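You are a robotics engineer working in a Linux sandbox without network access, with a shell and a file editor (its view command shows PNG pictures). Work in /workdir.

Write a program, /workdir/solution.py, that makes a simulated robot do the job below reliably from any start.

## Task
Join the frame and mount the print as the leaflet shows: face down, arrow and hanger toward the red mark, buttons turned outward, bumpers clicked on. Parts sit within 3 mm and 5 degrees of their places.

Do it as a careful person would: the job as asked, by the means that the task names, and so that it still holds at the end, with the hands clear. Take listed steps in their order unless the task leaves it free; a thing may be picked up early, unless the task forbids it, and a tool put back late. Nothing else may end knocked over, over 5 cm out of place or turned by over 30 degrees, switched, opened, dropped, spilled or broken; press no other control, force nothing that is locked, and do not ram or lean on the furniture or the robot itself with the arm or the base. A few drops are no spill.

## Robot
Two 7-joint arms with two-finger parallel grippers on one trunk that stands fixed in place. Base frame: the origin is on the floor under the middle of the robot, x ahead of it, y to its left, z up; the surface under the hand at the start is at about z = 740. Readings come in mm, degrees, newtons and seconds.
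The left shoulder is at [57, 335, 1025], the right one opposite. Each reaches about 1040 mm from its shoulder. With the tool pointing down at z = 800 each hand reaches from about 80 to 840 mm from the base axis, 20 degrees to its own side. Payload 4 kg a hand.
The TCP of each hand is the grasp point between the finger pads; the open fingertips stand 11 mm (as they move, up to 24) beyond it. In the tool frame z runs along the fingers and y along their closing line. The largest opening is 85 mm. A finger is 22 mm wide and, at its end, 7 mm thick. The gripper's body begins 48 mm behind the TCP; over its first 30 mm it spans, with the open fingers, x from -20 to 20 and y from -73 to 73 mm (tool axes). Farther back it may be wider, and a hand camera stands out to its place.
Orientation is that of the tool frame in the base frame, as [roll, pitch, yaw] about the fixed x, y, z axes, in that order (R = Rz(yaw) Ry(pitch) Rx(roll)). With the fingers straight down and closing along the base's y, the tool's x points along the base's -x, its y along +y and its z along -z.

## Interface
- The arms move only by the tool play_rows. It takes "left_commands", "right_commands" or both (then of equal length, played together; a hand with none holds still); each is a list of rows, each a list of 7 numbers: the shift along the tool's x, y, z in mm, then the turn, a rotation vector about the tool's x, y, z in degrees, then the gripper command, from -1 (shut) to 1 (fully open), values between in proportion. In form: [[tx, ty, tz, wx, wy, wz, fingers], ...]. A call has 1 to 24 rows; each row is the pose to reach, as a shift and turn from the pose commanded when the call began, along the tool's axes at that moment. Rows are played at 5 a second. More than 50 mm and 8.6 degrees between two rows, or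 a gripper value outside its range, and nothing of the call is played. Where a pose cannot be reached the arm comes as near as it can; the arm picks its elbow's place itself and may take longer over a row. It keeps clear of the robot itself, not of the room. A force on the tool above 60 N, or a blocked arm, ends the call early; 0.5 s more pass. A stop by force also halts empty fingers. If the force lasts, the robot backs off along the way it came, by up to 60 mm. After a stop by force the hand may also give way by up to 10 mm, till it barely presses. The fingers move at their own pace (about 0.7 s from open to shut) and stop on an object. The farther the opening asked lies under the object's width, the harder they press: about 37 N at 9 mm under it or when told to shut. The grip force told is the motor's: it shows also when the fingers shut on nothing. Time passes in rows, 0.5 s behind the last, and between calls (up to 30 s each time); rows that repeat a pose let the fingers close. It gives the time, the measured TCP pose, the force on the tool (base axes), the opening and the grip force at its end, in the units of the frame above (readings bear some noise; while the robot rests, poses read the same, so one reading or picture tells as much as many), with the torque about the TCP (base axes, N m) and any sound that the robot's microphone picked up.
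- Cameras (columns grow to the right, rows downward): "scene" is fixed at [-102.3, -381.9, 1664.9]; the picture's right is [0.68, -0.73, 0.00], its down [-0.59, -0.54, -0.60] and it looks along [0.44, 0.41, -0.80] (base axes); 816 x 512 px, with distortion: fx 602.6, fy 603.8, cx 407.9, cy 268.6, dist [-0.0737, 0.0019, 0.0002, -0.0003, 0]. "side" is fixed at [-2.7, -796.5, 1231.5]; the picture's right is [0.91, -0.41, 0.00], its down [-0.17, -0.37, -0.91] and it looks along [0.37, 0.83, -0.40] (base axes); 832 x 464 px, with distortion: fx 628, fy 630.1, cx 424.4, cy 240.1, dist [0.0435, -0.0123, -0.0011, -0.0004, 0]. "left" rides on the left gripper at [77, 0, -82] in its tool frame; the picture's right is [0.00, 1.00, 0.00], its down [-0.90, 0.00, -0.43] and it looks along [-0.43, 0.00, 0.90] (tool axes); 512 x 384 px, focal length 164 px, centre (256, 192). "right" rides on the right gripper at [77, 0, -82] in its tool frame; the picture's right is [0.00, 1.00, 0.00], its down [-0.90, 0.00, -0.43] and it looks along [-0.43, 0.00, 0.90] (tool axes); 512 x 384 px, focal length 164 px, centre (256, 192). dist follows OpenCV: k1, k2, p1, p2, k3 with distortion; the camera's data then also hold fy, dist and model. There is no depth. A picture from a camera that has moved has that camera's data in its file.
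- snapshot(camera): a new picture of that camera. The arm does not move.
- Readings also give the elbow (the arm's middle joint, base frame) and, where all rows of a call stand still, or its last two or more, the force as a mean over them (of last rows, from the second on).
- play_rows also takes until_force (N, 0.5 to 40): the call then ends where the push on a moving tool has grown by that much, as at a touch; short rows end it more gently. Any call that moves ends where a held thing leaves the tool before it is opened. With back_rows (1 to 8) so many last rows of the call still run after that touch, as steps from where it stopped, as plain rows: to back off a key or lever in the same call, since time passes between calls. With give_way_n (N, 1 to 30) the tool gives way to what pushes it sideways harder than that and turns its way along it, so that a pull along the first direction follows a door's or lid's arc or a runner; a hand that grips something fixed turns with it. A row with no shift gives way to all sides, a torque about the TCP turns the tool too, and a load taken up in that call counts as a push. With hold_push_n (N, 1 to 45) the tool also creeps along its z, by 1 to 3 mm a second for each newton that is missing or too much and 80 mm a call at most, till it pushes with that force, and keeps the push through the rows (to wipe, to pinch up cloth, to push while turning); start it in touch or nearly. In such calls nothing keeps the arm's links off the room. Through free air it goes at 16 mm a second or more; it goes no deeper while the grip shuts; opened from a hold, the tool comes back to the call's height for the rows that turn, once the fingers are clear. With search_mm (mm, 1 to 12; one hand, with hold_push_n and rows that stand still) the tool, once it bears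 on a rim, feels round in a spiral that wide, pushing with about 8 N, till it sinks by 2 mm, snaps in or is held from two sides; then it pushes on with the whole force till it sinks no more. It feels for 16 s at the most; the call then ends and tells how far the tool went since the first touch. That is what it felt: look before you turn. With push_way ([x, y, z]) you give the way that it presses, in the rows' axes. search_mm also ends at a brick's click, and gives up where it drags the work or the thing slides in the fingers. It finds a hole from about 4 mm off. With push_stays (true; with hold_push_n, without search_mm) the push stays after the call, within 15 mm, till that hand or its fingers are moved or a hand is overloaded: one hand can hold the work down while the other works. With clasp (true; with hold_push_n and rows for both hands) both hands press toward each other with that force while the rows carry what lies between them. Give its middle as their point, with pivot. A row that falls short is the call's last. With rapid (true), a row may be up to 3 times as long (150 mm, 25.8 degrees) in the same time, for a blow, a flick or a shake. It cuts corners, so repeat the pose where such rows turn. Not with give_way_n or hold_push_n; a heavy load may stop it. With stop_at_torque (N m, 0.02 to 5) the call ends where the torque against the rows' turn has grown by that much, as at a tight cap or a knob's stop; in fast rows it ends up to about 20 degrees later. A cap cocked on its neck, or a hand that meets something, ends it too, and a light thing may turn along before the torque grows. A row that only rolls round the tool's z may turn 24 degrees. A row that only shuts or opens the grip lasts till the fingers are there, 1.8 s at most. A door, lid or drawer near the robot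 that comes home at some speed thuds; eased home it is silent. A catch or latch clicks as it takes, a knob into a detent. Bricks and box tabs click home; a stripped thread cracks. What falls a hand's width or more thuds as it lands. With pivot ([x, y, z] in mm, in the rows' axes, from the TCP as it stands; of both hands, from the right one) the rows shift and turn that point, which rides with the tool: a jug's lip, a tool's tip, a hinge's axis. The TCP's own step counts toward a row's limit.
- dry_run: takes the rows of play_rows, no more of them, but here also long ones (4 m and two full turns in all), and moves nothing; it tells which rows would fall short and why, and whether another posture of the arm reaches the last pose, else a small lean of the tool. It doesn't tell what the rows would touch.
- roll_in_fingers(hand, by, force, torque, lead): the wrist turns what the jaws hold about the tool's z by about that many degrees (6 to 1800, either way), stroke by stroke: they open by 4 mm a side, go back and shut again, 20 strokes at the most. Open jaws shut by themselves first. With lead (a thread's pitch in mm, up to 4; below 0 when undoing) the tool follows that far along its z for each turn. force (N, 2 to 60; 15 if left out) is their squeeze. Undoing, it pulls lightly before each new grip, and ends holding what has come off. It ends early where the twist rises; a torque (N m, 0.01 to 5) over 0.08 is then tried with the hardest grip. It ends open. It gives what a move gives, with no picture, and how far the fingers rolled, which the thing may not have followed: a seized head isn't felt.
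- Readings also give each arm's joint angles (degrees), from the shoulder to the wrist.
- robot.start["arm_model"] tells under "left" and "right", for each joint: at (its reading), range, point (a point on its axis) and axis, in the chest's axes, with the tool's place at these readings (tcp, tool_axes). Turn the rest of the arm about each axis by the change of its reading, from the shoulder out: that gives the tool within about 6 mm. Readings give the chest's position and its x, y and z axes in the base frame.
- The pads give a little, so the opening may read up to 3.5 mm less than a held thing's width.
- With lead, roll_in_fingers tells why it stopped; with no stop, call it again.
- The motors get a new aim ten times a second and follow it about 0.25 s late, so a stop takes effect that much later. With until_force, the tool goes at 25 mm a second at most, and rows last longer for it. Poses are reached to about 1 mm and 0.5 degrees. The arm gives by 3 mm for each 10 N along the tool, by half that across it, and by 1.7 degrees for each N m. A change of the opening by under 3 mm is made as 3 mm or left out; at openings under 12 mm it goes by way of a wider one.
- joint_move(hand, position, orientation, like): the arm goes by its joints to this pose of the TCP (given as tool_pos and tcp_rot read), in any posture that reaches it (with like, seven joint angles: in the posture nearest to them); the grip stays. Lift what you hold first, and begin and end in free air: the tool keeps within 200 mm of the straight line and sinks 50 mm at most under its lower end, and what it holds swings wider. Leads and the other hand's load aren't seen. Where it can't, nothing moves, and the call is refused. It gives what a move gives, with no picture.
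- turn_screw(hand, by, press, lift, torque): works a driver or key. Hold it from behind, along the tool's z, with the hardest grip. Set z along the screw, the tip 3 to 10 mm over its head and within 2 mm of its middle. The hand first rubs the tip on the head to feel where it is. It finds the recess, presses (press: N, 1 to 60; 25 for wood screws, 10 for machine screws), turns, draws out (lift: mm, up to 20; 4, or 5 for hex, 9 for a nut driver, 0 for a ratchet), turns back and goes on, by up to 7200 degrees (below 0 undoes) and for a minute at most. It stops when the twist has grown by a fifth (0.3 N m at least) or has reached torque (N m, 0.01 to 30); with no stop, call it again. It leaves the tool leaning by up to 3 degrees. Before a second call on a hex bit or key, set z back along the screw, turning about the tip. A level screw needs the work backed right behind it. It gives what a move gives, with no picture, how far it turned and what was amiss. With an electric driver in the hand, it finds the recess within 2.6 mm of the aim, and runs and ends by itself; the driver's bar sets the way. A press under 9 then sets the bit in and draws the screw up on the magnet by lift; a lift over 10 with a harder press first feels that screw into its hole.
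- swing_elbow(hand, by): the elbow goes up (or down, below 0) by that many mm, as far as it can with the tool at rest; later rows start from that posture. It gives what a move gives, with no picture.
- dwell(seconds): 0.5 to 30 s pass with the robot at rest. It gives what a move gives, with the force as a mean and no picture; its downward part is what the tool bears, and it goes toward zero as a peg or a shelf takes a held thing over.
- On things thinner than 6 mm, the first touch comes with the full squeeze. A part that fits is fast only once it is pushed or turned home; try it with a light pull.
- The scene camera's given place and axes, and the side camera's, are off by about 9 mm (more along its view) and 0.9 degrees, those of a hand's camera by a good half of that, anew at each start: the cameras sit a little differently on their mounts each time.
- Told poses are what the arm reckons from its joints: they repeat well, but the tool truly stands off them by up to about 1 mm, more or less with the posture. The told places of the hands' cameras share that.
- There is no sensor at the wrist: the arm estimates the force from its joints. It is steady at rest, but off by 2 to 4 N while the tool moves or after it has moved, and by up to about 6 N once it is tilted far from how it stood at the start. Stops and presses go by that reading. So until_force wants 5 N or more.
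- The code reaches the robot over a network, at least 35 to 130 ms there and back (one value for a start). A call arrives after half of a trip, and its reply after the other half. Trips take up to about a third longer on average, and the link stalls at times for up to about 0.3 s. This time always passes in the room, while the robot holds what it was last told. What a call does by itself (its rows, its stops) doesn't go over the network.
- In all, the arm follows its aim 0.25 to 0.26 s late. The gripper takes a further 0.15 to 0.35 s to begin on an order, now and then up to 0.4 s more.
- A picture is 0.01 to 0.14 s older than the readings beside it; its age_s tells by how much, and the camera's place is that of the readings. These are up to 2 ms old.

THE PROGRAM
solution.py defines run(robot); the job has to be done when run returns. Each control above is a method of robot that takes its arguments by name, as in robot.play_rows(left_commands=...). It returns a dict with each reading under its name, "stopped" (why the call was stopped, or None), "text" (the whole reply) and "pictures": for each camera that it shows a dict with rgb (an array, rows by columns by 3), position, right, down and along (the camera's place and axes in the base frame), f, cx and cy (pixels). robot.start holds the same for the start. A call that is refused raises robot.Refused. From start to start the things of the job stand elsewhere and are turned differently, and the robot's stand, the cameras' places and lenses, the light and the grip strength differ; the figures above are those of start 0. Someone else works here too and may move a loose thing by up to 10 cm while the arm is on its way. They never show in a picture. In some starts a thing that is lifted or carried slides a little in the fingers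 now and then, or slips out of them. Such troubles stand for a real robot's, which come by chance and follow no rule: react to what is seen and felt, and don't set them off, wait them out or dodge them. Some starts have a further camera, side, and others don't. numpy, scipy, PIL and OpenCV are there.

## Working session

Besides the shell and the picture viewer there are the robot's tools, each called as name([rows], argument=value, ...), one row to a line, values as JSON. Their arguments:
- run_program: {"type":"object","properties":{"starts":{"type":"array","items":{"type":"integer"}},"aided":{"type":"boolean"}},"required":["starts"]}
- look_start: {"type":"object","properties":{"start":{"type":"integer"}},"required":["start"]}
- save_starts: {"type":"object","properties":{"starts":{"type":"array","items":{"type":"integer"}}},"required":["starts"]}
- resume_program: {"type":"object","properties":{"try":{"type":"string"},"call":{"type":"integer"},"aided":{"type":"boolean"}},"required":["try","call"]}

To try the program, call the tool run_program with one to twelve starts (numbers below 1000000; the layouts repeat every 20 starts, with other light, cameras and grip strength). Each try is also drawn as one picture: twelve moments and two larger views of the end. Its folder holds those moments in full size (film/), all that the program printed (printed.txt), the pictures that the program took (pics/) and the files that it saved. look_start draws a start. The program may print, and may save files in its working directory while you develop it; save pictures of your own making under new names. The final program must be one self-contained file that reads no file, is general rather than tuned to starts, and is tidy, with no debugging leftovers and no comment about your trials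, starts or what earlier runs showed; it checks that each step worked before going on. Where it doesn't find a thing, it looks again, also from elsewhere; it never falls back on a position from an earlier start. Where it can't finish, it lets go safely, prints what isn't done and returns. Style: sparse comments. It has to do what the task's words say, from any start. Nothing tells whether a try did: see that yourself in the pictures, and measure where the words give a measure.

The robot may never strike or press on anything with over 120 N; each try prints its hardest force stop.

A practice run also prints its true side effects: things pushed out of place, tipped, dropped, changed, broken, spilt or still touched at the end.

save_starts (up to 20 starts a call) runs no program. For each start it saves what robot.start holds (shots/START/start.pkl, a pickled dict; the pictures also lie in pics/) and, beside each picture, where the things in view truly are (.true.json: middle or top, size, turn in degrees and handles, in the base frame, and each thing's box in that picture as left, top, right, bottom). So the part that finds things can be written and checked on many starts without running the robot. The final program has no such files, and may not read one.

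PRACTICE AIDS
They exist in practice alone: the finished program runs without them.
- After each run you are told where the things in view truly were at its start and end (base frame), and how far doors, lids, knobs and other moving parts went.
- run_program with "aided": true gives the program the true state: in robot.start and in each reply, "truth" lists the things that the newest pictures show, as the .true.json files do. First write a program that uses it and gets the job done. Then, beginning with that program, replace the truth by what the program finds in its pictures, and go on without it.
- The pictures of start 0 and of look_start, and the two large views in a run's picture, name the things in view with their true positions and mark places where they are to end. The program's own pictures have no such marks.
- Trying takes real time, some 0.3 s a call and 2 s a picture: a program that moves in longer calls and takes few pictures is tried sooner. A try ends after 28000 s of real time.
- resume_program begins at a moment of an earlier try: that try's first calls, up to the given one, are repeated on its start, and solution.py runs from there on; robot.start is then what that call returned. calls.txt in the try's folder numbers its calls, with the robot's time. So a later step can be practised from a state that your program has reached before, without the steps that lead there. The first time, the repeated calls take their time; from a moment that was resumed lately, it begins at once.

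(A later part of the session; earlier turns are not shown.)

```bash
cd /workdir; ls; ls src dev runs | head -100; wc -l src/*.py; cat src/a_head.py src/b_hand.py
```

```text
dev
pics
runs
shots
solution.py
src
start0
view
dev:
base0.py
hooks.py
k1.py
k2.py
m1.py
m2.py
m3.py
mk.sh
off.py
sol.py
sum.sh
summ.py
summ.txt
t1.py
t2.py
t3.py
t4.py
t5.py
vis0.py
vw.py

runs:
002_start0
003_start0
004_start0
005_start0
006_start0
007_start1
008_start1
009_start0
010_start0
011_start0
012_start0
013_start0
013_start1
013_start2
014_start1
014_start2
014_start3
014_start4
015_start1
015_start3
015_start4
016_start4
017_start4
018_start6
018_start8

src:
a_head.py
b_hand.py
c_view.py
d_shapes.py
d_small.py
d_space.py
e_job.py
f_keys.py
   74 src/a_head.py
  121 src/b_hand.py
  175 src/c_view.py
   94 src/d_shapes.py
   62 src/d_small.py
   25 src/d_space.py
  177 src/e_job.py
   80 src/f_keys.py
  808 total
"""Joins a picture frame face down in its jig and mounts the print. Units: mm, degrees, N."""
from functools import cached_property

import cv2
import numpy as np
from scipy import ndimage
from scipy.optimize import least_squares
from scipy.spatial.transform import Rotation

TABLE = 740.0
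BOARD = TABLE + 12
FLOOR = BOARD + 10
BRACKET = BOARD + 18
TOP = FLOOR + 19
LIP = FLOOR + 5
LONG, SHORT = 119.0, 94.0
DOWN = np.diag([-1.0, 1.0, -1.0])
SLACK = np.array([1.2, 1.2, 1.2, 0.4, 0.4, 0.4])


class Trouble(Exception):
    """A step cannot be finished."""


class Lost(Trouble):
    """The held thing has left the fingers."""


def turn(v):
    return Rotation.from_rotvec(v, degrees=True).as_matrix()


def rotvec(R):
    return Rotation.from_matrix(R).as_rotvec(degrees=True)


def rz(a):
    c, s = np.cos(np.radians(a)), np.sin(np.radians(a))
    return np.array([[c, -s, 0], [s, c, 0], [0, 0, 1.0]])


def wrap(a, period=360.0):
    return (a + period / 2) % period - period / 2


def axes(pose):
    """A pose is x, y, z, the yaw of the upright tool, and its lean about the base's x and y."""
    return turn([pose[4], pose[5], 0]) @ rz(pose[3]) @ DOWN


def placed(points, at):
    return np.asarray(points, float) @ rz(at[3]).T + at[:3]


def local(points, at):
    return (np.asarray(points, float) - at[:3]) @ rz(at[3])


def beside(at, x, y, z, yaw=0.0):
    return np.r_[placed([x, y, z], at), at[3] + yaw]


def box(xs, ys, zs):
    return np.array([[x, y, z] for z in zs for x in xs for y in ys], float)


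def tip(gap):
    """How far the fingertips stand beyond the TCP at this opening."""
    return 23.8 - 57.15 * (1 - np.sqrt(1 - ((gap / 2 - 4.8) / 57.15) ** 2))


def apart(a, b):
    return np.linalg.norm(np.subtract(a[:2], b[:2]))



class Hand:
    """One arm. want is the pose last asked for, aim the commanded pose as far as it is known, pose the measured one."""

    def __init__(self, robot, name):
        self.robot, self.name, self.side = robot, name, 1 if name == "left" else -1
        model = robot.start["arm_model"][name]
        joints = np.array(model["point"])
        self.shoulder = robot.start["chest position"] + joints[1]
        self.wrist = np.linalg.norm(model["tcp"] - joints[5])
        self.reach = np.linalg.norm(joints[3] - joints[1]) + np.linalg.norm(joints[5] - joints[3]) - 30
        self.mount, self.datum, self.aim = np.zeros(6), np.zeros(3), np.zeros(6)
        self.read(robot.start)
        self.aim, self.want = self.pose.copy(), self.pose.copy()
        self.opening = min(self.gap, 85.0)

    def read(self, reply):
        R = Rotation.from_euler("xyz", reply[self.name + "_tcp_rot"], degrees=True).as_matrix()
        hinge = np.cross([0, 0, -1.0], R[:, 2])
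        size = np.linalg.norm(hinge)
        lean = hinge / max(size, 1e-9) * np.degrees(np.arctan2(size, -R[2, 2]))
        yaw = self.aim[3] + wrap(rotvec(turn(lean).T @ R @ DOWN)[2] - self.aim[3])
        self.pose = np.r_[reply[self.name + "_tool_pos"] - self.datum, yaw, lean[:2]]
        self.gap = reply[self.name + "_finger_gap"]
        self.force = np.array(reply[self.name + "_wrist_force"])

    def rebase(self, by):
        self.datum += by
        for pose in self.want, self.aim, self.pose:
            pose[:3] -= by

    def margin(self, point):
        """How far the upright tool at this point is from the ends of the arm's reach."""
        span = np.linalg.norm(point[:3] + [0, 0, self.wrist] - self.shoulder)
        return min(self.reach - span, span - 300)

    def nearest(self, point):
        point = np.array(point[:3], float)
        out = np.r_[(point - self.shoulder)[:2], 0] / apart(point, self.shoulder)
        return min((point + d * out for d in range(-300, 301, 5) if self.margin(point + d * out) >= 0),
                   key=lambda p: apart(p, point), default=point)

    def twist(self, yaw):
        """How far this yaw is from the middle of the wrist's range; 150 can be reached."""
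        return abs(yaw - 135 * self.side)

    def yaws(self, yaw, period):
        """The equal yaws that the wrist can take, nearest to the present one first."""
        first = self.want[3] + wrap(yaw - self.want[3], period)
        return sorted((a for a in first + period * np.arange(-6, 7) if self.twist(a) <= 150), key=lambda a: abs(a - self.want[3]))

    def rows(self, poses):
        R, grip = axes(self.aim), float(np.clip(2 * self.opening / 85 - 1, -1, 1))
        return [[*map(float, R.T @ (q[:3] - self.aim[:3])), *map(float, rotvec(R.T @ axes(q))), grip] for q in poses]

    def play(self, poses, bears=False, **how):
        """Goes through the poses; tells whether a touch that was asked for ended it."""
        while len(poses):
            part, poses = np.array(poses[:20]), poses[20:]
            reply = self.robot.play_rows(**{self.name + "_commands": self.rows(part)}, **how)
            free = not bears and not how and np.abs(part[-1] - self.aim).max() > 12
            self.aim = part[-1].copy()
            self.read(reply)
            why, off = reply["stopped"] or "", self.pose - self.aim
            if free and not why:
                self.aim += off - 0.7 * np.clip(off, -SLACK, SLACK)
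                why = "out of reach" if np.abs(off).max() > 10 else ""
            if why or "hold_push_n" in how:
                self.aim = self.pose.copy()
                self.want[:3] = self.pose[:3]
            if "left the tool" in why:
                raise Lost(f"a part slipped out of the {self.name} hand")
            if "as was asked" in why or why and "search_mm" in how:
                return True
            if why:
                raise Trouble(f"the {self.name} hand did not get where it was sent: {why}")
        return False

    def go(self, to=None, yaw=None, lean=None, step=40, rate=8, hold=0, **how):
        if to is not None:
            self.want[:3] = to[:3]
        if yaw is not None:
            self.want[3] = yaw
        if lean is not None:
            self.want[4:] = lean
        way = self.want - self.aim
        n = max(1, int(np.ceil(max(np.linalg.norm(way[:3]) / step, (abs(way[3]) + np.linalg.norm(way[4:])) / rate))))
        return self.play([self.aim + way * min(k / n, 1) for k in range(1, n + hold + 1)], **how)

    def height(self, z, **how):
        return self.go([*self.want[:2], z], **how)

    def shift(self, by, **how):
        return self.go(self.want[:3] + by, **how)

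    def carry(self, grip, place, tilt=(0, 0), **how):
        """Brings the held thing, which lies at grip from the upright tool, to a place; tilt is about the place's x and y."""
        yaw = self.want[3] + wrap(place[3] - grip[3] - self.want[3])
        lean = rz(place[3])[:, :2] @ tilt
        return self.go(place[:3] - turn(lean) @ rz(yaw) @ grip[:3], yaw, lean[:2], **how)

    def stay(self, rows=1, **how):
        return self.play([self.aim] * rows, bears=True, **how)

    def grip(self, opening):
        self.opening = opening
        self.stay()
        return self.gap

    def settle(self, to, yaw=None, within=0.6, tries=3):
        """Goes there and corrects the sideways error that the readings show."""
        self.go(to, yaw)
        for _ in range(tries):
            if apart(self.pose, to) <= within:
                break
            self.shift(np.r_[0.8 * (np.asarray(to[:2]) - self.pose[:2]), 0])

    def look(self):
        self.read(self.robot.dwell(seconds=0.5))
        return View(self.robot.snapshot(camera=self.name)["pictures"][self.name], self)
```

```bash
cd /workdir; cat src/c_view.py src/d_shapes.py
```

```text
class View:
    """A picture of a hand's camera, with its place corrected by the camera's mount."""

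    def __init__(self, picture, hand):
        self.rgb = picture["rgb"].astype(np.float32)
        self.f, self.centre = picture["f"], np.array([picture["cx"], picture["cy"]]) - 0.5
        self.told = picture["position"] - hand.datum, np.c_[picture["right"], picture["down"], picture["along"]]
        self.pose, self.gap = hand.pose.copy(), hand.gap
        self.pose[:3] = self.told[0] - axes(self.pose) @ [77, 0, -82]
        self.remount(hand.mount)
        self.mask_fingers(3 if hand.mount.any() else 8)

    def remount(self, mount):
        self.eye = self.told[0] + self.told[1] @ mount[:3]
        self.frame = self.told[1] @ turn(mount[3:])

    def mask_fingers(self, m):
        t, g = tip(self.gap), self.gap / 2
        parts = [box((-20, 14 + m), (-40, 40), (-52 + m, -70))]
        for k in 1, -1:
            xs = -11 - m, 11 + m
            parts.append(np.r_[box(xs, (k * (g - m), k * (g + 8 + m)), [t + m]), box(xs, (k * (g - m), k * (g + 16 + m)), [t - 40])])
            parts.append(np.r_[box((-17 - m, 17 + m), (k * (g - m), k * (g + 28)), [t - 36]), box((-22, 22), (k * (8 - m), k * 80), [-62])])
        self.free = np.float32(~self.cover([self.pose[:3] + part @ axes(self.pose).T for part in parts]))
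        self.free[345:] = 0

    @cached_property
    def soft(self):
        return cv2.GaussianBlur(self.rgb, (0, 0), 0.7)

    def cover(self, bodies):
        """The pixels that these convex bodies fill."""
        mask = np.zeros(self.rgb.shape[:2], np.uint8)
        for body in bodies:
            corners = np.round(16 * np.clip(self.pix(body), -2e4, 2e4)).astype(np.int32)
            cv2.fillConvexPoly(mask, cv2.convexHull(corners), 1, shift=4)
        return mask > 0

    def pix(self, points):
        d = (np.asarray(points, float) - self.eye) @ self.frame
        return self.centre + self.f * d[..., :2] / np.maximum(d[..., 2:], 1e-3)

    def ground(self, uv, z):
        ray = np.append((uv - self.centre) / self.f, 1) @ self.frame.T
        return self.eye + ray * (z - self.eye[2]) / ray[2]

    def plan(self, image, at, half, res):
        """The picture laid on the level plane through at; the first index runs along its x."""
        xs, ys = (np.arange(-h, h + res / 2, res) for h in half)
        grid = np.stack([*np.meshgrid(xs, ys, indexing="ij"), np.zeros((len(xs), len(ys)))], -1)
        uv = self.pix(placed(grid, at))
        return sample(image, uv), sample(self.free, uv) > 0.99, grid

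    def edges(self, lines, image, reach, least):
        """Finds where the image falls off to the right of each line. Gives line, column, row, and the probes' count."""
        found, probes = [np.zeros((0, 3))], 0
        ks = np.arange(-reach - 2, reach + 2.01, 0.5)
        for i, (a, b) in enumerate(self.pix(lines)):
            length = np.linalg.norm(b - a)
            if not 3 < length < 3000:
                continue
            e = (b - a) / length
            n = np.array([-e[1], e[0]])
            mid = a + np.linspace(1.5, length - 1.5, int((length - 3) / 2) + 1)[:, None] * e
            uv = mid[:, None] + ks[:, None] * n
            seen = sample(self.free, uv).min(1) > 0.99
            fall = -2 * ndimage.gaussian_filter1d(sum(sample(image, uv + w * e) for w in (-0.7, 0, 0.7)) / 3, 1.2, order=1)
            j = 4 + fall[:, 4:-4].argmax(1)
            before, peak, after = (fall[np.arange(len(j)), j + d] for d in (-1, 0, 1))
            d = ks[j] + 0.25 * (before - after) / np.minimum(before - 2 * peak + after, -1e-6)
            good = seen & (peak > least) & (peak >= before) & (peak >= after)
            found.append(np.c_[np.full(len(j), i), mid + d[:, None] * n][good])
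            probes += seen.sum()
        return np.concatenate(found), probes

    def misfit(self, lines, found):
        uv = self.pix(lines)[found[:, 0].astype(int)]
        e, q = uv[:, 1] - uv[:, 0], found[:, 1:] - uv[:, 0]
        return (e[:, 0] * q[:, 1] - e[:, 1] * q[:, 0]) / np.linalg.norm(e, axis=1)


def sample(image, uv):
    uv = np.clip(uv, -9, 9999).astype(np.float32)
    return cv2.remap(image, uv[..., 0], uv[..., 1], cv2.INTER_LINEAR)


def pale(view):
    return view.rgb.min(2)


def blue(view):
    return view.rgb[..., 2] - (view.rgb[..., 0] + view.rgb[..., 1]) / 2


def ruddy(view):
    return view.rgb @ np.float32([1, -1.55, 0.55])


def dark(view):
    return -view.rgb.max(2)


def tints(view, blur=0.8):
    """Log brightness, and the logs of red over green and of green over blue."""
    r, g, b = np.log(cv2.GaussianBlur(view.rgb, (0, 0), blur) + 6).transpose(2, 0, 1)
    return np.dstack([g, r - g, g - b])


def loop(n, first=0):
    return first + np.c_[np.arange(n), np.roll(np.arange(n), -1)]


def hull(view, points):
    order = cv2.convexHull(view.pix(points).astype(np.float32), returnPoints=False, clockwise=True)[:, 0]
    return np.c_[order, np.roll(order, -1)]


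def fit(views, shape, guess, spread, feature, reaches, pairs=hull, least=3.0):
    """Fits shape(x) to the edges in the views. Gives x and the share of the outline that was found."""
    guess, spread = np.array(guess, float), np.array(spread, float)
    x, loose = guess.copy(), spread > 0
    images = [feature(v) for v in views]
    for reach in reaches:
        points = shape(x)
        links = [pairs(v, points) if callable(pairs) else pairs for v in views]
        found, probes = zip(*[v.edges(points[k], im, reach, least) for v, k, im in zip(views, links, images)])
        soft = max(0.35, reach / 5)

        def errors(y):
            x[loose] = y
            points = shape(x)
            return np.concatenate([v.misfit(points[k], f) for v, k, f in zip(views, links, found)])

        def cost(y):
            e = errors(y)
            return np.r_[np.sign(e) * soft * np.sqrt(np.log1p((e / soft) ** 2)), 0.6 * (y - guess[loose]) / spread[loose]]

        e = errors(least_squares(cost, x[loose], max_nfev=40, x_scale=spread[loose]).x)
    return x, np.sum(np.abs(e) < 0.9) / max(sum(probes), 12)


def mosaic(views, feature, at, half, res):
    """The views' mean plan of a feature, and where any of them saw the plane."""
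    total = weight = 0
    for view in views:
        image, seen, grid = view.plan(feature(view), at, half, res)
        w = seen / np.linalg.norm(placed(grid, at) - view.eye, axis=-1) ** 4
        total, weight = total + image * (w if image.ndim == 2 else w[..., None]), weight + w
    safe = np.maximum(weight, 1e-30)
    return (total / (safe if total.ndim == 2 else safe[..., None])).astype(np.float32), weight > 0, grid


def matches(inside, around, grid, outline, yaws, ring, least, spacing):
    """Places on a plan where the outline is filled by inside and ringed by around: (x, y, yaw, score), best first."""
    res = grid[1, 0, 0] - grid[0, 0, 0]
    n = int((np.linalg.norm(outline, axis=1).max() + ring[1]) / res) + 2
    scores = []
    for yaw in yaws:
        body = np.zeros((2 * n + 1, 2 * n + 1), np.uint8)
        corners = (outline @ rz(yaw)[:2, :2].T / res + n)[:, ::-1]
        cv2.fillPoly(body, [np.round(corners * 16).astype(np.int32)], 1, shift=4)
        away = ndimage.distance_transform_edt(body == 0) * res
        rim = (away > ring[0]) & (away <= ring[1])
        a, b = (cv2.filter2D(im.astype(np.float32), -1, (k / k.sum()).astype(np.float32), borderType=cv2.BORDER_CONSTANT)
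                for im, k in ((inside, body), (around, rim)))
        scores.append(a * b)
    best, which = np.max(scores, 0), np.argmax(scores, 0)
    out = []
    while best.max() > least:
        i = np.unravel_index(best.argmax(), best.shape)
        out.append(np.r_[grid[i][:2], yaws[which[i]], best[i]])
        best[np.linalg.norm(grid - grid[i], axis=-1) < spacing] = 0
    return out


PLATE = box((-108, 108), (-133, 133), (BOARD - BRACKET, FLOOR - BRACKET))
CORNERS = ((1, 1), (-1, 1), (-1, -1), (1, -1))
ELBOW = np.array([[0, 0, 0], [-48, 0, 0], [-48, -12, 0], [-12, -12, 0], [-12, -48, 0], [0, -48, 0]]) + [106.3, 131.3, 0]
BRACKETS = np.concatenate([(ELBOW * [i, j, 1])[::i * j] for i, j in CORNERS])
BRACKET_LINKS = np.concatenate([loop(6, 6 * k) for k in range(4)])


def moulding(half):
    """Corners about the middle of the top face; the inner side is toward +y."""
    profile = ((0, -18), (0, -1), (1, 0), (28, 0), (34, -14), (34, -18), (33, -19), (1, -19))
    return np.array([[k * (half - y), y - 14, z] for k in (1, -1) for y, z in profile])


def find_plate(view):
    """The blue plate's place, turned so that its x points at the red mark."""
    at = np.r_[view.pose[:2], FLOOR, 0]
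    t, seen, grid = view.plan(tints(view), at, (400, 500), 2)
    blues = cv2.morphologyEx((seen & (t[..., 1] + t[..., 2] < -0.35)).astype(np.uint8), cv2.MORPH_OPEN, np.ones((5, 5)))
    count, labels = cv2.connectedComponents(blues)
    for k in range(1, count):
        middle, size, yaw = cv2.minAreaRect(grid[labels == k][:, :2].astype(np.float32))
        if abs(min(size) - 216) < 30 and abs(max(size) - 266) < 35:
            for way in (0, 180):
                plate = np.r_[at[:2] + middle, BRACKET, wrap(yaw + way + 90 * (size[0] > size[1]))]
                mark, _, _ = view.plan(tints(view), np.r_[placed([98, 0, FLOOR - BRACKET], plate), plate[3]], (14, 14), 1)
                if np.sum(mark[..., 1] > 0.5) > 15:
                    return plate
    return None


def calibrate(views, jig, mount):
    """Fits the jig's place and the camera's mount together; also gives the worst view's share of the outline."""
    def seen_as(points):
        def shape(x):
            for view in views:
                view.remount(x[4:])
            return placed(points, x)
        return shape

    plate, brackets = seen_as(PLATE), seen_as(BRACKETS)
    guess, spread = np.r_[jig, mount], np.array([30, 30, 0.01, 5, 8, 8, 10, 0.8, 0.8, 0.8])
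    corners = []
    for view in views:
        tries = [fit([view], plate, guess + np.eye(10)[6] * z, spread, blue, (22, 10, 5))[0] for z in (-8, 8)]
        x, _ = max((fit([view], brackets, x, spread, pale, (5, 3, 2), BRACKET_LINKS) for x in tries), key=lambda t: t[1])
        corners.append(view.pix(brackets(x)))

    def errors(x):
        points = brackets(x)
        return np.r_[np.ravel([view.pix(points) - c for view, c in zip(views, corners)]), (x - guess) / spread]

    x = least_squares(errors, guess, loss="soft_l1", x_scale=spread).x
    x, _ = fit(views, brackets, x, spread, pale, (3, 2, 2), BRACKET_LINKS)
    return x[:4], x[4:], min(fit([view], brackets, x, spread / 1000, pale, (2,), BRACKET_LINKS)[1] for view in views)


def hue(view):
    t = tints(view)
    return t[..., 1] - 0.45 * t[..., 2]


def table_hue(view, jig):
    """The hue of the bare table, taken round the board's right end."""
    h, seen, grid = view.plan(hue(view), np.r_[placed([-30, -330, 0], jig)[:2], TABLE, jig[3]], (230, 230), 4)
    return np.median(h[seen & (grid[..., 1] < -125) & (np.abs(grid[..., 0]) < 170)])


def find_mouldings(view, table):
    """The mouldings that lie whole in the view: (half length, place)."""
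    at = np.r_[view.pose[:2], BOARD + 14, 0]
    h, seen, grid = view.plan(hue(view), at, (330, 330), 1.5)
    wood = cv2.morphologyEx((seen & (h > table + 0.045)).astype(np.uint8), cv2.MORPH_OPEN, np.ones((5, 5)))
    count, labels = cv2.connectedComponents(wood, connectivity=4)
    out = []
    for k in range(1, count):
        middle, size, yaw = cv2.minAreaRect(grid[labels == k][:, :2].astype(np.float32))
        if not (140 < max(size) < 255 and 20 < min(size) < 58):
            continue
        yaw += 90 * (size[1] > size[0])
        tries = []
        for half in LONG, SHORT:
            for flip in 0, 180:
                def shape(x):
                    return placed(moulding(half), x)
                place, share = fit([view], shape, [*(at[:2] + middle), BOARD + 19, yaw + flip], [10, 10, 0, 6], ruddy, (9, 5, 2), least=1.5)
                body = (view.plan(np.float32(view.cover([shape(place)])), at, (330, 330), 1.5)[0] > 0.5) & seen
                overlap = np.sum(body & (labels == k)) / np.sum(body | (labels == k))
                tries.append((overlap + 0.3 * share, overlap, half, place))
        _, overlap, half, place = max(tries, key=lambda t: t[0])
        if overlap > 0.72:
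            out.append((half, place))
    return out
```

```bash
cd /workdir; cat src/d_small.py src/d_space.py src/e_job.py
```

```text
def bowtie(length, end, neck):
    return np.array([[length, end, 0], [0, neck, 0], [-length, end, 0], [-length, -end, 0], [0, -neck, 0], [length, -end, 0]]) / 2


SOCKET = bowtie(18.4, 11.5, 6.5)
KEY = np.r_[bowtie(18, 11, 6) + [0, 0, 6.5], bowtie(18, 11, 6) - [0, 0, 6.5]]
WINGS = np.array([[0, 1, 4, 5, 6, 7, 10, 11], [1, 2, 3, 4, 7, 8, 9, 10]])
RING = 7 * np.array([rz(a)[:, 0] for a in range(0, 360, 36)])
BUMPER = np.r_[RING + [0, 0, 5.5], RING - [0, 0, 5.5]]


def wings(view, points):
    """The outline of a key: what each wing shows beyond the other."""
    uv = view.pix(points).astype(np.float32)
    return np.array([link for own, other in (WINGS, WINGS[::-1]) for link in own[hull(view, points[own])]
                     if cv2.pointPolygonTest(cv2.convexHull(uv[other]), tuple(map(float, uv[link].mean(0))), True) < -0.2])


def colourless(rgb, around, light):
    """Tells what is grey, and lighter or darker than the ground around."""
    if light:
        return (rgb.min(-1) > 1.3 * around.min(-1) + 10) & (rgb.min(-1) > 0.72 * rgb.max(-1))
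    colour, ground = rgb - rgb.mean(-1, keepdims=True), around - around.mean(-1, keepdims=True)
    left = (colour * ground).sum(-1) / ((ground ** 2).sum(-1) + 4)
    shade = rgb.max(-1) / (around.max(-1) + 1)
    return (shade < 0.93) & (shade + 0.45 * left < 1.03) & (left < 0.6)


def specks(view, z, light):
    at = np.r_[view.eye[:2], z, 0]
    rgb, seen, grid = view.plan(view.soft, at, (230, 230), 1)
    spot = colourless(rgb, cv2.medianBlur(rgb.astype(np.uint8), 45).astype(np.float32), light) & seen
    count, labels, stats, _ = cv2.connectedComponentsWithStats(cv2.morphologyEx(spot.astype(np.uint8), cv2.MORPH_OPEN, np.ones((4, 4))))
    border = ndimage.binary_dilation(~seen, iterations=2)
    return [at[:3] + grid[labels == k].mean(0) for k in range(1, count)
            if 70 < stats[k, 4] < 750 and stats[k, 2:4].max() < 42 and not border[labels == k].any()]


def stands_out(view, bodies, light):
    """How well the bodies are filled with grey and ringed by an even ground, 0 to 1."""
    body = view.cover(bodies)
    depth = ndimage.distance_transform_edt(body) - ndimage.distance_transform_edt(~body)
    inside, ring = view.soft[depth > 1.5], view.soft[(depth < -2.5) & (depth > -5) & (view.free > 0)]
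    if min(len(inside), len(ring)) < 8:
        return 0.0
    ground = np.median(ring, 0)
    tint = np.abs(ring / (ring.sum(1, keepdims=True) + 1) - ground / ground.sum()).sum(1)
    return colourless(inside, ground, light).mean() * np.mean((tint < 0.1) & ~colourless(ring, ground, light))


def fit_key(view, guess, yaws):
    tries = []
    for yaw in yaws:
        place, share = fit([view], lambda x: placed(KEY, x), np.r_[guess[:3], yaw], [3, 3, 0, 15], dark, (4, 2.5, 2), wings, 2.0)
        tries.append((place, share))
    place, share = max(tries, key=lambda t: t[1])
    return place, share * stands_out(view, placed(KEY, place)[WINGS], False)


def fit_bumper(view, guess):
    place, _ = fit([view], lambda x: placed(BUMPER, x), np.r_[guess[:3], 0], [3, 3, 0, 0], pale, (4, 2.5, 2))
    return place, stands_out(view, [placed(BUMPER, place)], True)


def lattice(xs, ys, zs):
    return box(*(np.linspace(a, b, int((b - a) / 5) + 2) for a, b in (xs, ys, zs)))


def gripper(gap):
    """Points that fill the hand and its camera, in the tool's axes."""
    t, g = tip(gap), gap / 2
    half = np.concatenate([lattice((-11, 11), (g, g + 7.5), (t - 12, t)), lattice((-11, 11), (g, g + 13), (t - 36, t - 12)),
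                           lattice((-18, 18), (g, g + 28), (-48, t - 36)), lattice((-20, 20), (0, 64 + gap / 9), (-78, -48)),
                           lattice((30, 100), (0, 24), (-125, -68))])
    barrel = [[r * np.cos(a), r * np.sin(a), z] for r, z in ((39, -78), (39, -100), (42, -125), (50, -150), (50, -180)) for a in np.arange(0, 6.28, 0.13)]
    return np.concatenate([half, half * [1, -1, 1], barrel])


def clearance(pose, points, blocks):
    """The least distance of the hand from upright blocks: (place of the top's middle, half length, half width)."""
    points = pose[:3] + points @ axes(pose).T
    least = np.inf
    for top, *half in blocks:
        p = local(points, top)
        out = np.c_[np.abs(p[:, :2]) - half, p[:, 2]]
        least = min(least, (np.linalg.norm(np.maximum(out, 0), axis=1) + np.minimum(out.max(1), 0)).min())
    return least


class Job:
    def __init__(self, robot):
        self.robot = robot
        self.left, self.right = Hand(robot, "left"), Hand(robot, "right")
        self.hand = self.right
        self.jig = None

    def at(self, x, y, z, yaw=0.0):
        """A place given from the jig's middle, x toward the red mark; z is the base's."""
        return np.r_[placed([x, y, 0], self.jig)[:2], z, self.jig[3] + yaw]

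    def park(self, hand):
        if hand.want[2] < 940:
            hand.go(hand.nearest([*hand.want[:2], 940]), lean=(0, 0))
        hand.go([420, 430 * hand.side, 1070], 90 * hand.side, (0, 0))

    def use(self, hand):
        if hand is not self.hand:
            self.park(self.hand)
            self.hand = hand
        return hand

    def reaching(self, *places):
        """The hand to use for these places: the present one if it will do."""
        return max((self.left, self.right), key=lambda h: min(min(h.margin(p) for p in places), 0) + 1e-3 * (h is self.hand))

    def visit(self, x, y, z, yaw):
        """Looks from a place over the board, or from as near to it as the arm comes."""
        hand, spot = self.hand, self.at(x, y, z, yaw)
        over, yaw = hand.nearest(spot), min(spot[3] + 360 * np.arange(-1, 2), key=hand.twist)
        if hand.want[2] > 1000 and z < 940:
            hand.go(hand.nearest([*over[:2], 940]), yaw, (0, 0))
        hand.go(over, yaw, (0, 0))
        return hand.look()

    def survey(self):
        """Finds the jig; with each hand, feels the height of its floor and calibrates the camera on it."""
        self.park(self.left)
        for y in 0, 130, -130:
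            self.right.go(self.right.nearest([440, y, 1000]), 0, (0, 0))
            self.jig = find_plate(self.right.look())
            if self.jig is not None:
                break
        else:
            raise Trouble("the jig was not found")
        for hand in self.right, self.left:
            self.use(hand)
            s = hand.side
            hand.go(self.at(0, 0, 940), self.jig[3] + 90 * s)
            rise = self.feel(self.jig, FLOOR, 6)
            if not -6 < rise < 15:
                raise Trouble("the jig's floor was not felt")
            hand.rebase([0, 0, rise])
            hand.height(860)
            hand.opening = 85
            views = [self.visit(*spot) for spot in ((0, 20 * s, 860, 90 * s), (-20, 0, 860, 180), (20, 0, 860, 0),
                                                    (30, -120 * s, 930, 0), (30, 120 * s, 930, 0))]
            jig, hand.mount, share = calibrate(views, self.jig, hand.mount)
            if share < 0.6:
                raise Trouble(f"the {hand.name} camera could not be calibrated on the jig")
            hand.table = table_hue(views[4 if s < 0 else 3], jig)
            if hand is self.right:
                self.jig = jig
            hand.rebase([*(jig - self.jig)[:2], 0])
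            log(hand.name, jig, hand.mount, share, hand.datum, hand.table)

    def loose_mouldings(self, view, half):
        return [p for h, p in find_mouldings(view, self.hand.table)
                if h == half and (np.abs(local(p[:3], self.jig)[:2]) > (108, 133)).any()]

    def take_moulding(self, half, goal):
        """Lifts a moulding; gives the tool's yaw less the moulding's."""
        hand = self.hand
        for spot in (-30, -300, 960, 90 * hand.side), (-30, -380, 900, 90 * hand.side), (60, -300, 940, 180), (-60, -280, 940, 0):
            hand.opening = 85
            found = self.loose_mouldings(self.visit(*spot), half)
            place = max(found, key=lambda p: min(hand.margin(p), 40) - abs(wrap(p[3] - goal[3])) / 20, default=None)
            for _ in range(4):
                if place is None:
                    break
                swing = wrap(goal[3] - place[3])
                plans = [(place[3] + 180 * k, place[3] + 180 * k + s) for k in range(-4, 5) for s in (swing, swing - 360, swing + 360)]
                start, end = min(plans, key=lambda p: max(map(hand.twist, p)) + 0.1 * abs(p[0] - p[1]))
                hand.go([*place[:2], 835], start)
                before, place = place, min(self.loose_mouldings(hand.look(), half), key=lambda p: apart(p, place), default=None)
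                if place is None or apart(place, before) > 8 or abs(wrap(place[3] - before[3])) > 5:
                    continue
                start += wrap(place[3] - start, 180)
                end += wrap(place[3] - before[3])
                hand.opening = 42
                hand.settle([*place[:2], BOARD + 19 + tip(42) + 6], start)
                if not hand.height(BOARD + 7.5 + tip(28), step=4, until_force=8) and 23 < hand.grip(0) < 30:
                    grip = np.r_[local(place[:3], hand.pose), wrap(place[3] - hand.pose[3])]
                    hand.height(835)
                    return grip, end
                hand.grip(42)
                hand.height(835)
                hand.opening = 85
        raise Trouble("a moulding was not found")

    def held_moulding(self, half, grip):
        """Shows the moulding against the jig's floor; gives where it is in the hand, and its pitch."""
        hand = self.hand
        yaw = hand.yaws(self.jig[3] + 90, 180)[0]
        hand.go(placed([30, 0, 0], np.r_[self.jig[:2], 835, yaw]), yaw, (0, 0))
        view = hand.look()

        def shape(x):
            return placed(placed(moulding(half) @ turn([0, x[4], 0]).T, x), view.pose)
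        tries = [fit([view], shape, [x, *grip[1:], 0], [8, 0.7, 1.5, 0.5, 2], lambda v: -blue(v), (7, 3, 2)) for x in range(-48, 49, 12)]
        return max(tries, key=lambda t: t[1])

    def feel(self, spot, level, force=9):
        """Sets the shut fingertips down at a spot; gives the height of the touch over the level."""
        hand = self.hand
        hand.go([*spot[:2], level + tip(0) + 18], lean=(0, 0))
        hand.grip(0)
        hand.height(level + tip(0) - 7, step=3, until_force=force)
        return hand.pose[2] - level - tip(0)

    def seat_long(self, grip, goal):
        """One tip goes in first and finds its bracket, so that the other clears its own."""
        hand = self.hand
        hand.carry(grip, beside(goal, -2.5, 3, 24), (0, 2.5))
        hand.carry(grip, beside(goal, -2.5, 3, 7.7), (0, 2.5), step=4, until_force=8)
        for x, y, z, pitch in (3, 3, 7.7, 2.5), (2.5, 3, 2.5, 0), (2, 3, -3, 0), (0, -4, -1, 0):
            hand.carry(grip, beside(goal, x, y, z), (0, pitch), step=2, rate=1, bears=True)
        hand.grip(42)

    def seat_short(self, grip, goal):
        """Goes in over the brackets; pushed into the mitres, it lines up and sinks."""
        hand = self.hand
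        hand.carry(grip, beside(goal, 0, -5, 26))
        hand.carry(grip, beside(goal, 0, -5, 11), step=4, until_force=8)
        hand.carry(grip, beside(goal, 0, 3, 11), step=3, bears=True)
        hand.carry(grip, beside(goal, 0, 3, -2), step=3, until_force=10)
        log('short down', local(hand.pose[:3] + rz(hand.pose[3]) @ grip[:3], goal))
        hand.grip(42)

    def nudge_short(self, goal):
        hand = self.hand
        hand.grip(42)
        grip = np.array([0, 0, 11.5 - tip(28), 180 * np.round((goal[3] - hand.want[3]) / 180)])
        hand.carry(grip, beside(goal, 0, -2, 30))
        for y, z in (-2, 3), (11.5, 3), (0, 1), (11.5, 1), (0, 1), (0, 30):
            hand.carry(grip, beside(goal, 0, y, z), step=6, until_force=20)

    def lay_moulding(self, half, goal):
        hand = self.use(self.right if self.right.margin(goal) > 0 else self.left)
        for _ in range(5):
            try:
                grip, yaw = self.take_moulding(half, goal)
                seen, share = self.held_moulding(half, grip)
                log('held', grip, seen, share)
                grip[[0, 1, 3]] = seen[[0, 1, 3]]
                hand.go(self.at(0, 0, 835), yaw)
                (self.seat_long if half == LONG else self.seat_short)(grip, goal)
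            except Lost:
                hand.grip(42)
                hand.height(860)
                continue
            hand.height(TOP + tip(0) + 25)
            rise = self.feel(goal, TOP)
            log('probe', rise)
            if rise > 1.5 and half == SHORT:
                hand.height(TOP + tip(0) + 25)
                self.nudge_short(goal)
                rise = self.feel(goal, TOP)
                log('probe2', rise)
            hand.height(835)
            return

    def lay_frame(self):
        for half, spot in (LONG, (80, 0, TOP, 90)), (LONG, (-80, 0, TOP, -90)), (SHORT, (0, 105, TOP, 180)), (SHORT, (0, -105, TOP, 0)):
            self.lay_moulding(half, self.at(*spot))
```

```bash
cd /workdir; cat src/f_keys.py dev/hooks.py dev/k1.py dev/mk.sh dev/sum.sh dev/off.py dev/vw.py
```

```text
    def blocks(self):
        """What the hand has to keep clear of."""
        out = [(self.at(0, 0, TOP), SHORT, LONG), (self.at(0, 0, FLOOR), 108, 133)]
        for i, j in CORNERS:
            out += [(self.at(82 * i, 125 * j, BRACKET), 24, 6), (self.at(100 * i, 107 * j, BRACKET), 6, 24)]
        for x in -165, -79, 6, 88:
            out += [(self.at(x, 295, BOARD + 130), 4, 90), (self.at(x, 216, BRACKET + 1), 9, 11)]
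        return out

    def loose_keys(self, view):
        found = [fit_key(view, p, range(0, 180, 30)) for p in specks(view, BOARD + 6.5, False)
                 if (np.abs(local(p, self.jig)[:2]) > (112, 137)).any()]
        return [p for p, score in found if score > 0.62]

    def take_key(self):
        hand = self.hand
        for spot in (-70, -90, 905, 0), (-70, 90, 905, 0), (0, 90, 905, 270), (0, -90, 905, 90), (60, 0, 905, 180):
            hand.opening = 85
            found = [p for p in self.loose_keys(self.visit(*spot)) if hand.margin(p + [0, 0, 25, 0]) > 0]
            if not found:
                continue
            key = min(found, key=lambda p: apart(p, hand.pose))
            blocks = self.blocks()
            plans = []
            for yaw in hand.yaws(key[3], 90):
                width = 11 if abs(wrap(yaw - key[3], 180)) < 45 else 18
                room = clearance(np.r_[key[:2], BOARD + 7.5 + tip(width), yaw, 0, 0], gripper(width + 8), blocks)
                plans.append((min(room, 7) - hand.twist(yaw) / 200 - 0.05 * width, room, yaw, width))
            _, room, yaw, width = max(plans)
            hand.opening = width + 8
            hand.go([*key[:2], 905], yaw)
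            hand.height(840)
            key, score = fit_key(hand.look(), key, [key[3]])
            log('key', key, score, 'room', room, yaw, width)
            hand.settle([*key[:2], BOARD + 13 + tip(width) + 12], yaw + wrap(key[3] - yaw, 90))
            hand.height(BOARD + 7.5 + tip(width), step=4, until_force=7)
            gap = hand.grip(0)
            grip = np.r_[local([*key[:2], BOARD], hand.pose), 90 * np.round((key[3] - hand.pose[3]) / 90)]
            log('grip', grip, gap)
            grip[1] = 0
            hand.height(830)
            return grip
        raise Trouble("a key was not found")

    def set_key(self, i, j, method):
        socket = self.at(81.1 * i, 106.1 * j, TOP, -45 * i * j)
        hand = self.use(self.reaching(socket + [0, 0, 50, 0]))
        grip = self.take_key()
        yaw = hand.yaws(socket[3] - grip[3], 180)[0]
        socket[3] = yaw + grip[3]
        hand.go(self.at(0, 0, 830))
        hand.go(self.at(0, 0, 815), yaw)
        hand.look()
        hand.carry(grip, beside(socket, 0, 0, 28))
        seen, share = fit([hand.look()], lambda x: placed(SOCKET, x), socket, [2, 2, 0, 0], lambda v: -v.rgb[..., 0], (3, 2, 2), loop(6))
        log('socket', seen - socket, share)
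        def where(tag):
            log(tag, local(hand.pose[:3] + turn([*hand.pose[4:], 0]) @ rz(hand.pose[3]) @ grip[:3], seen), hand.force)
        if method == 'search':
            hand.carry(grip, beside(seen, 0, 0, 3)); hand.settle(hand.want.copy(), within=.35)
            hand.shift([0, 0, -9], step=2, until_force=6); where('touch')
            if hand.pose[2] + grip[2] > TOP - 2:
                hand.stay(2, hold_push_n=10, search_mm=2); where('search')
        else:
            c = np.array([0.6, 0.8])
            def put(along, z, tilt, **how):
                return hand.carry(grip, beside(seen, *(along * c), z), (-tilt * c[1], tilt * c[0]), **how)
            put(-2.2, 4, 10); where('over')
            put(-2.2, -1.2, 10, step=2, bears=True); where('dip')
            put(2.2, -1.2, 10, step=1.5, bears=True); where('slide')
            put(2.2, -2.5, 0, rate=2, bears=True); where('upright')
            put(0.5, -8, 0, step=2, bears=True); where('in')
        hand.grip(hand.gap + 10)
        hand.go([*seen[:2], TOP + tip(0) + 25], lean=(0, 0))
        log('stands', self.feel(seen, TOP, 6))
        hand.stay(8, hold_push_n=40)
        log('pressed', hand.pose[2] - TOP - tip(0), hand.force)
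        hand.height(830)
        log([t[1:3] for t in things(self, 'key')], things(self, 'jig'))

import pickle, sys, os, time as _t
np.set_printoptions(precision=2,suppress=True,linewidth=220)
def log(*a):
    with open('log.txt','a') as f: print(' '.join(str(x) for x in a).replace('  ',' ').replace('  ',' ').replace('  ',' '),file=f)
_play=Hand.play
def play(s,poses,**how):
    goal=np.array(poses[-1])
    try: r=_play(s,poses,**how)
    except Exception as e:
        log('!!',s.name[0],goal,'pose',s.pose,repr(e)[:300]); raise
    log(f'#{CALLS[0]}',s.name[0],goal,'err',s.pose-goal,'gap',s.gap,'F',s.force,'T',np.array(s.robot.last[s.name+'_torque']),how or '','TOUCH' if r else '',[l[:110] for l in s.robot.last['text'].split('\n') if not l.startswith(('time_s','left_','right_','chest','stops so')) and 'as was asked' not in l and 'joints allow' not in l] or '','q',np.array(s.robot.last[s.name+'_joint angles']).round().astype(int)[[3,5,6]])
    return r
Hand.play=play
_look=Hand.look; NV=[0]; CALLS=[0]
def look(s):
    v=_look(s); NV[0]+=1
    d=dict(v.__dict__); d.pop('soft',0); d['rgb']=v.rgb.astype(np.uint8); d['free']=v.free.astype(np.uint8)
    pickle.dump(d,open(f'v{NV[0]}.pkl','wb')); log('VIEW',NV[0],s.name,v.pose); return v
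Hand.look=look
class Count:
    def __init__(s,r): s.r=r; s.start=r.start; s.Refused=r.Refused
    def __getattr__(s,n):
        f=getattr(s.r,n)
        def g(**k):
            o=f(**k); CALLS[0]+=1; s.last=o; return o
        return g
def save(job,tag):
    d={k:v for k,v in job.__dict__.items() if k not in('robot','left','right','hand')}; d['hand']=job.hand.name
    for n in('left','right'): d[n]={k:v for k,v in getattr(job,n).__dict__.items() if k!='robot'}
    d['calls']=CALLS[0]
    pickle.dump(d,open(f'state_{tag}.pkl','wb')); log('STATE',tag,'call',CALLS[0])
def load(robot,path):
    job=Job(Count(robot)); d=pickle.load(open('/workdir/runs/'+path+'.pkl','rb')); CALLS[0]=d.pop('calls')
    for n in('left','right'): getattr(job,n).__dict__.update(d.pop(n))
    job.__dict__.update(d); job.hand=getattr(job,d['hand']); return job
def things(job,name):
    o=job.robot.snapshot(camera=job.hand.name)
    return [(t['name'],t['centre'],t.get('yaw'),t.get('tilt'),t.get('now')) for t in o.get('truth',[]) if name in t['name']]
def run(robot):
    job=Job(Count(robot)); job.survey(); save(job,'survey')
    job.lay_frame(); save(job,'mould')
    for c,m in zip(CORNERS,('tilt','search','tilt','search')): job.set_key(*c,m)
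    job.hand.opening=85; job.visit(0,0,880,-90)
    save(job,'keys')
#!/bin/bash
# mk.sh [devmain]  -> solution.py
cd /workdir; cat src/[a-y]_*.py > solution.py
cp solution.py dev/sol.py
if [ -n "$1" ]; then cat dev/hooks.py dev/$1 >> solution.py; fi
#!/bin/bash
for r in /workdir/runs/$1_*; do echo "== $(basename $r)"; grep -v '^#' $r/log.txt | grep -v '^VIEW' | cut -c1-${2:-200}; cat $r/printed.txt | tail -3; done
from sol import *; import vw, pickle, time, glob
np.set_printoptions(precision=2,suppress=True,linewidth=200)
class H: pass
def startv(s,name,mount=np.zeros(6)):
    class Rb: start=pickle.load(open(f'../shots/{s}/start.pkl','rb'))
    h=Hand(Rb,name); h.mount=mount; return View(Rb.start['pictures'][name],h)
def draw(v,lines=(),s=2,col=(0,255,255),im=None):
    if im is None: im=vw.up(np.clip(v.rgb,0,255).astype(np.uint8),s)
    for L in lines:
        for a,b in (v.pix(L)+.5)*s-.5:
            if np.abs([a,b]).max()<1e4: cv2.line(im,tuple(np.round(a*16).astype(int)),tuple(np.round(b*16).astype(int)),col,1,cv2.LINE_AA,4)
    return im
def planim(v,at,half,res):
    im,seen,g=v.plan(v.rgb,np.array(at,float),half,res); return np.clip(im,0,255).astype(np.uint8)[::-1,::-1]
def rdir(run):
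    if isinstance(run,tuple): return f'/workdir/runs/{run[0]:03d}_start{run[1]}'
    return sorted(glob.glob(f'/workdir/runs/{run:03d}_*'))[0]
def getv(run,k):
    if k<0: k=len(glob.glob(rdir(run)+'/v*.pkl'))+1+k
    d=pickle.load(open(rdir(run)+f'/v{k}.pkl','rb')); v=View.__new__(View); v.__dict__.update(d); v.rgb=v.rgb.astype(np.float32); v.free=v.free.astype(np.float32); return v
def state(run,tag): return pickle.load(open(rdir(run)+f'/state_{tag}.pkl','rb'))
def raw(v): return np.clip(v.rgb,0,255).astype(np.uint8)
import json
def truth(s):
    out={}
    for f in glob.glob(f'/workdir/shots/{s%20}/pics/*.true.json'):
        d=json.load(open(f)); d=d if isinstance(d,list) else [x for v in d.values() if isinstance(v,list) for x in v]
        for t in d: out[(t['name'],tuple(t.get('centre',t.get('top',[]))))]=t
    return list(out.values())
import numpy as np, cv2, pickle
def load(p): return pickle.load(open(p,'rb'))
def proj(pic,P):
    d=np.asarray(P,float)-np.array(pic['position']); z=d@np.array(pic['along'])
    x=d@np.array(pic['right'])/z; y=d@np.array(pic['down'])/z
    if 'dist' in pic:
        k=pic['dist']; r2=x*x+y*y; f=1+k[0]*r2+k[1]*r2*r2
        x,y=x*f+2*k[2]*x*y+k[3]*(r2+2*x*x), y*f+k[2]*(r2+2*y*y)+2*k[3]*x*y
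    return np.stack([pic['cx']+pic['f']*x,pic['cy']+pic.get('fy',pic['f'])*y],-1)
def rect(pic,o,ex,ey,w,h,s):
    j,i=np.meshgrid(np.arange(int(w*s))/s,np.arange(int(h*s))/s)
    P=np.array(o)+j[...,None]*np.array(ex)+i[...,None]*np.array(ey)
    uv=proj(pic,P).astype(np.float32)
    return cv2.remap(pic['rgb'],uv[...,0]-.5,uv[...,1]-.5,cv2.INTER_CUBIC)
def top(pic,cx,cy,z,w,h,s):
    "x up, y left"
    return rect(pic,[cx+h/2,cy+w/2,z],[0,-1,0],[-1,0,0],w,h,s)
def save(n,im): cv2.imwrite('/workdir/view/'+n+'.png',np.ascontiguousarray(im[...,::-1]))
def grid(ims,c):
    h=max(i.shape[0] for i in ims); w=max(i.shape[1] for i in ims)
    r=(len(ims)+c-1)//c; G=np.zeros((r*h,c*w,3),np.uint8)
    for k,i in enumerate(ims): G[k//c*h:k//c*h+i.shape[0],k%c*w:k%c*w+i.shape[1]]=i
    return G
def up(im,s): return cv2.resize(im,None,fx=s,fy=s,interpolation=cv2.INTER_CUBIC)
```

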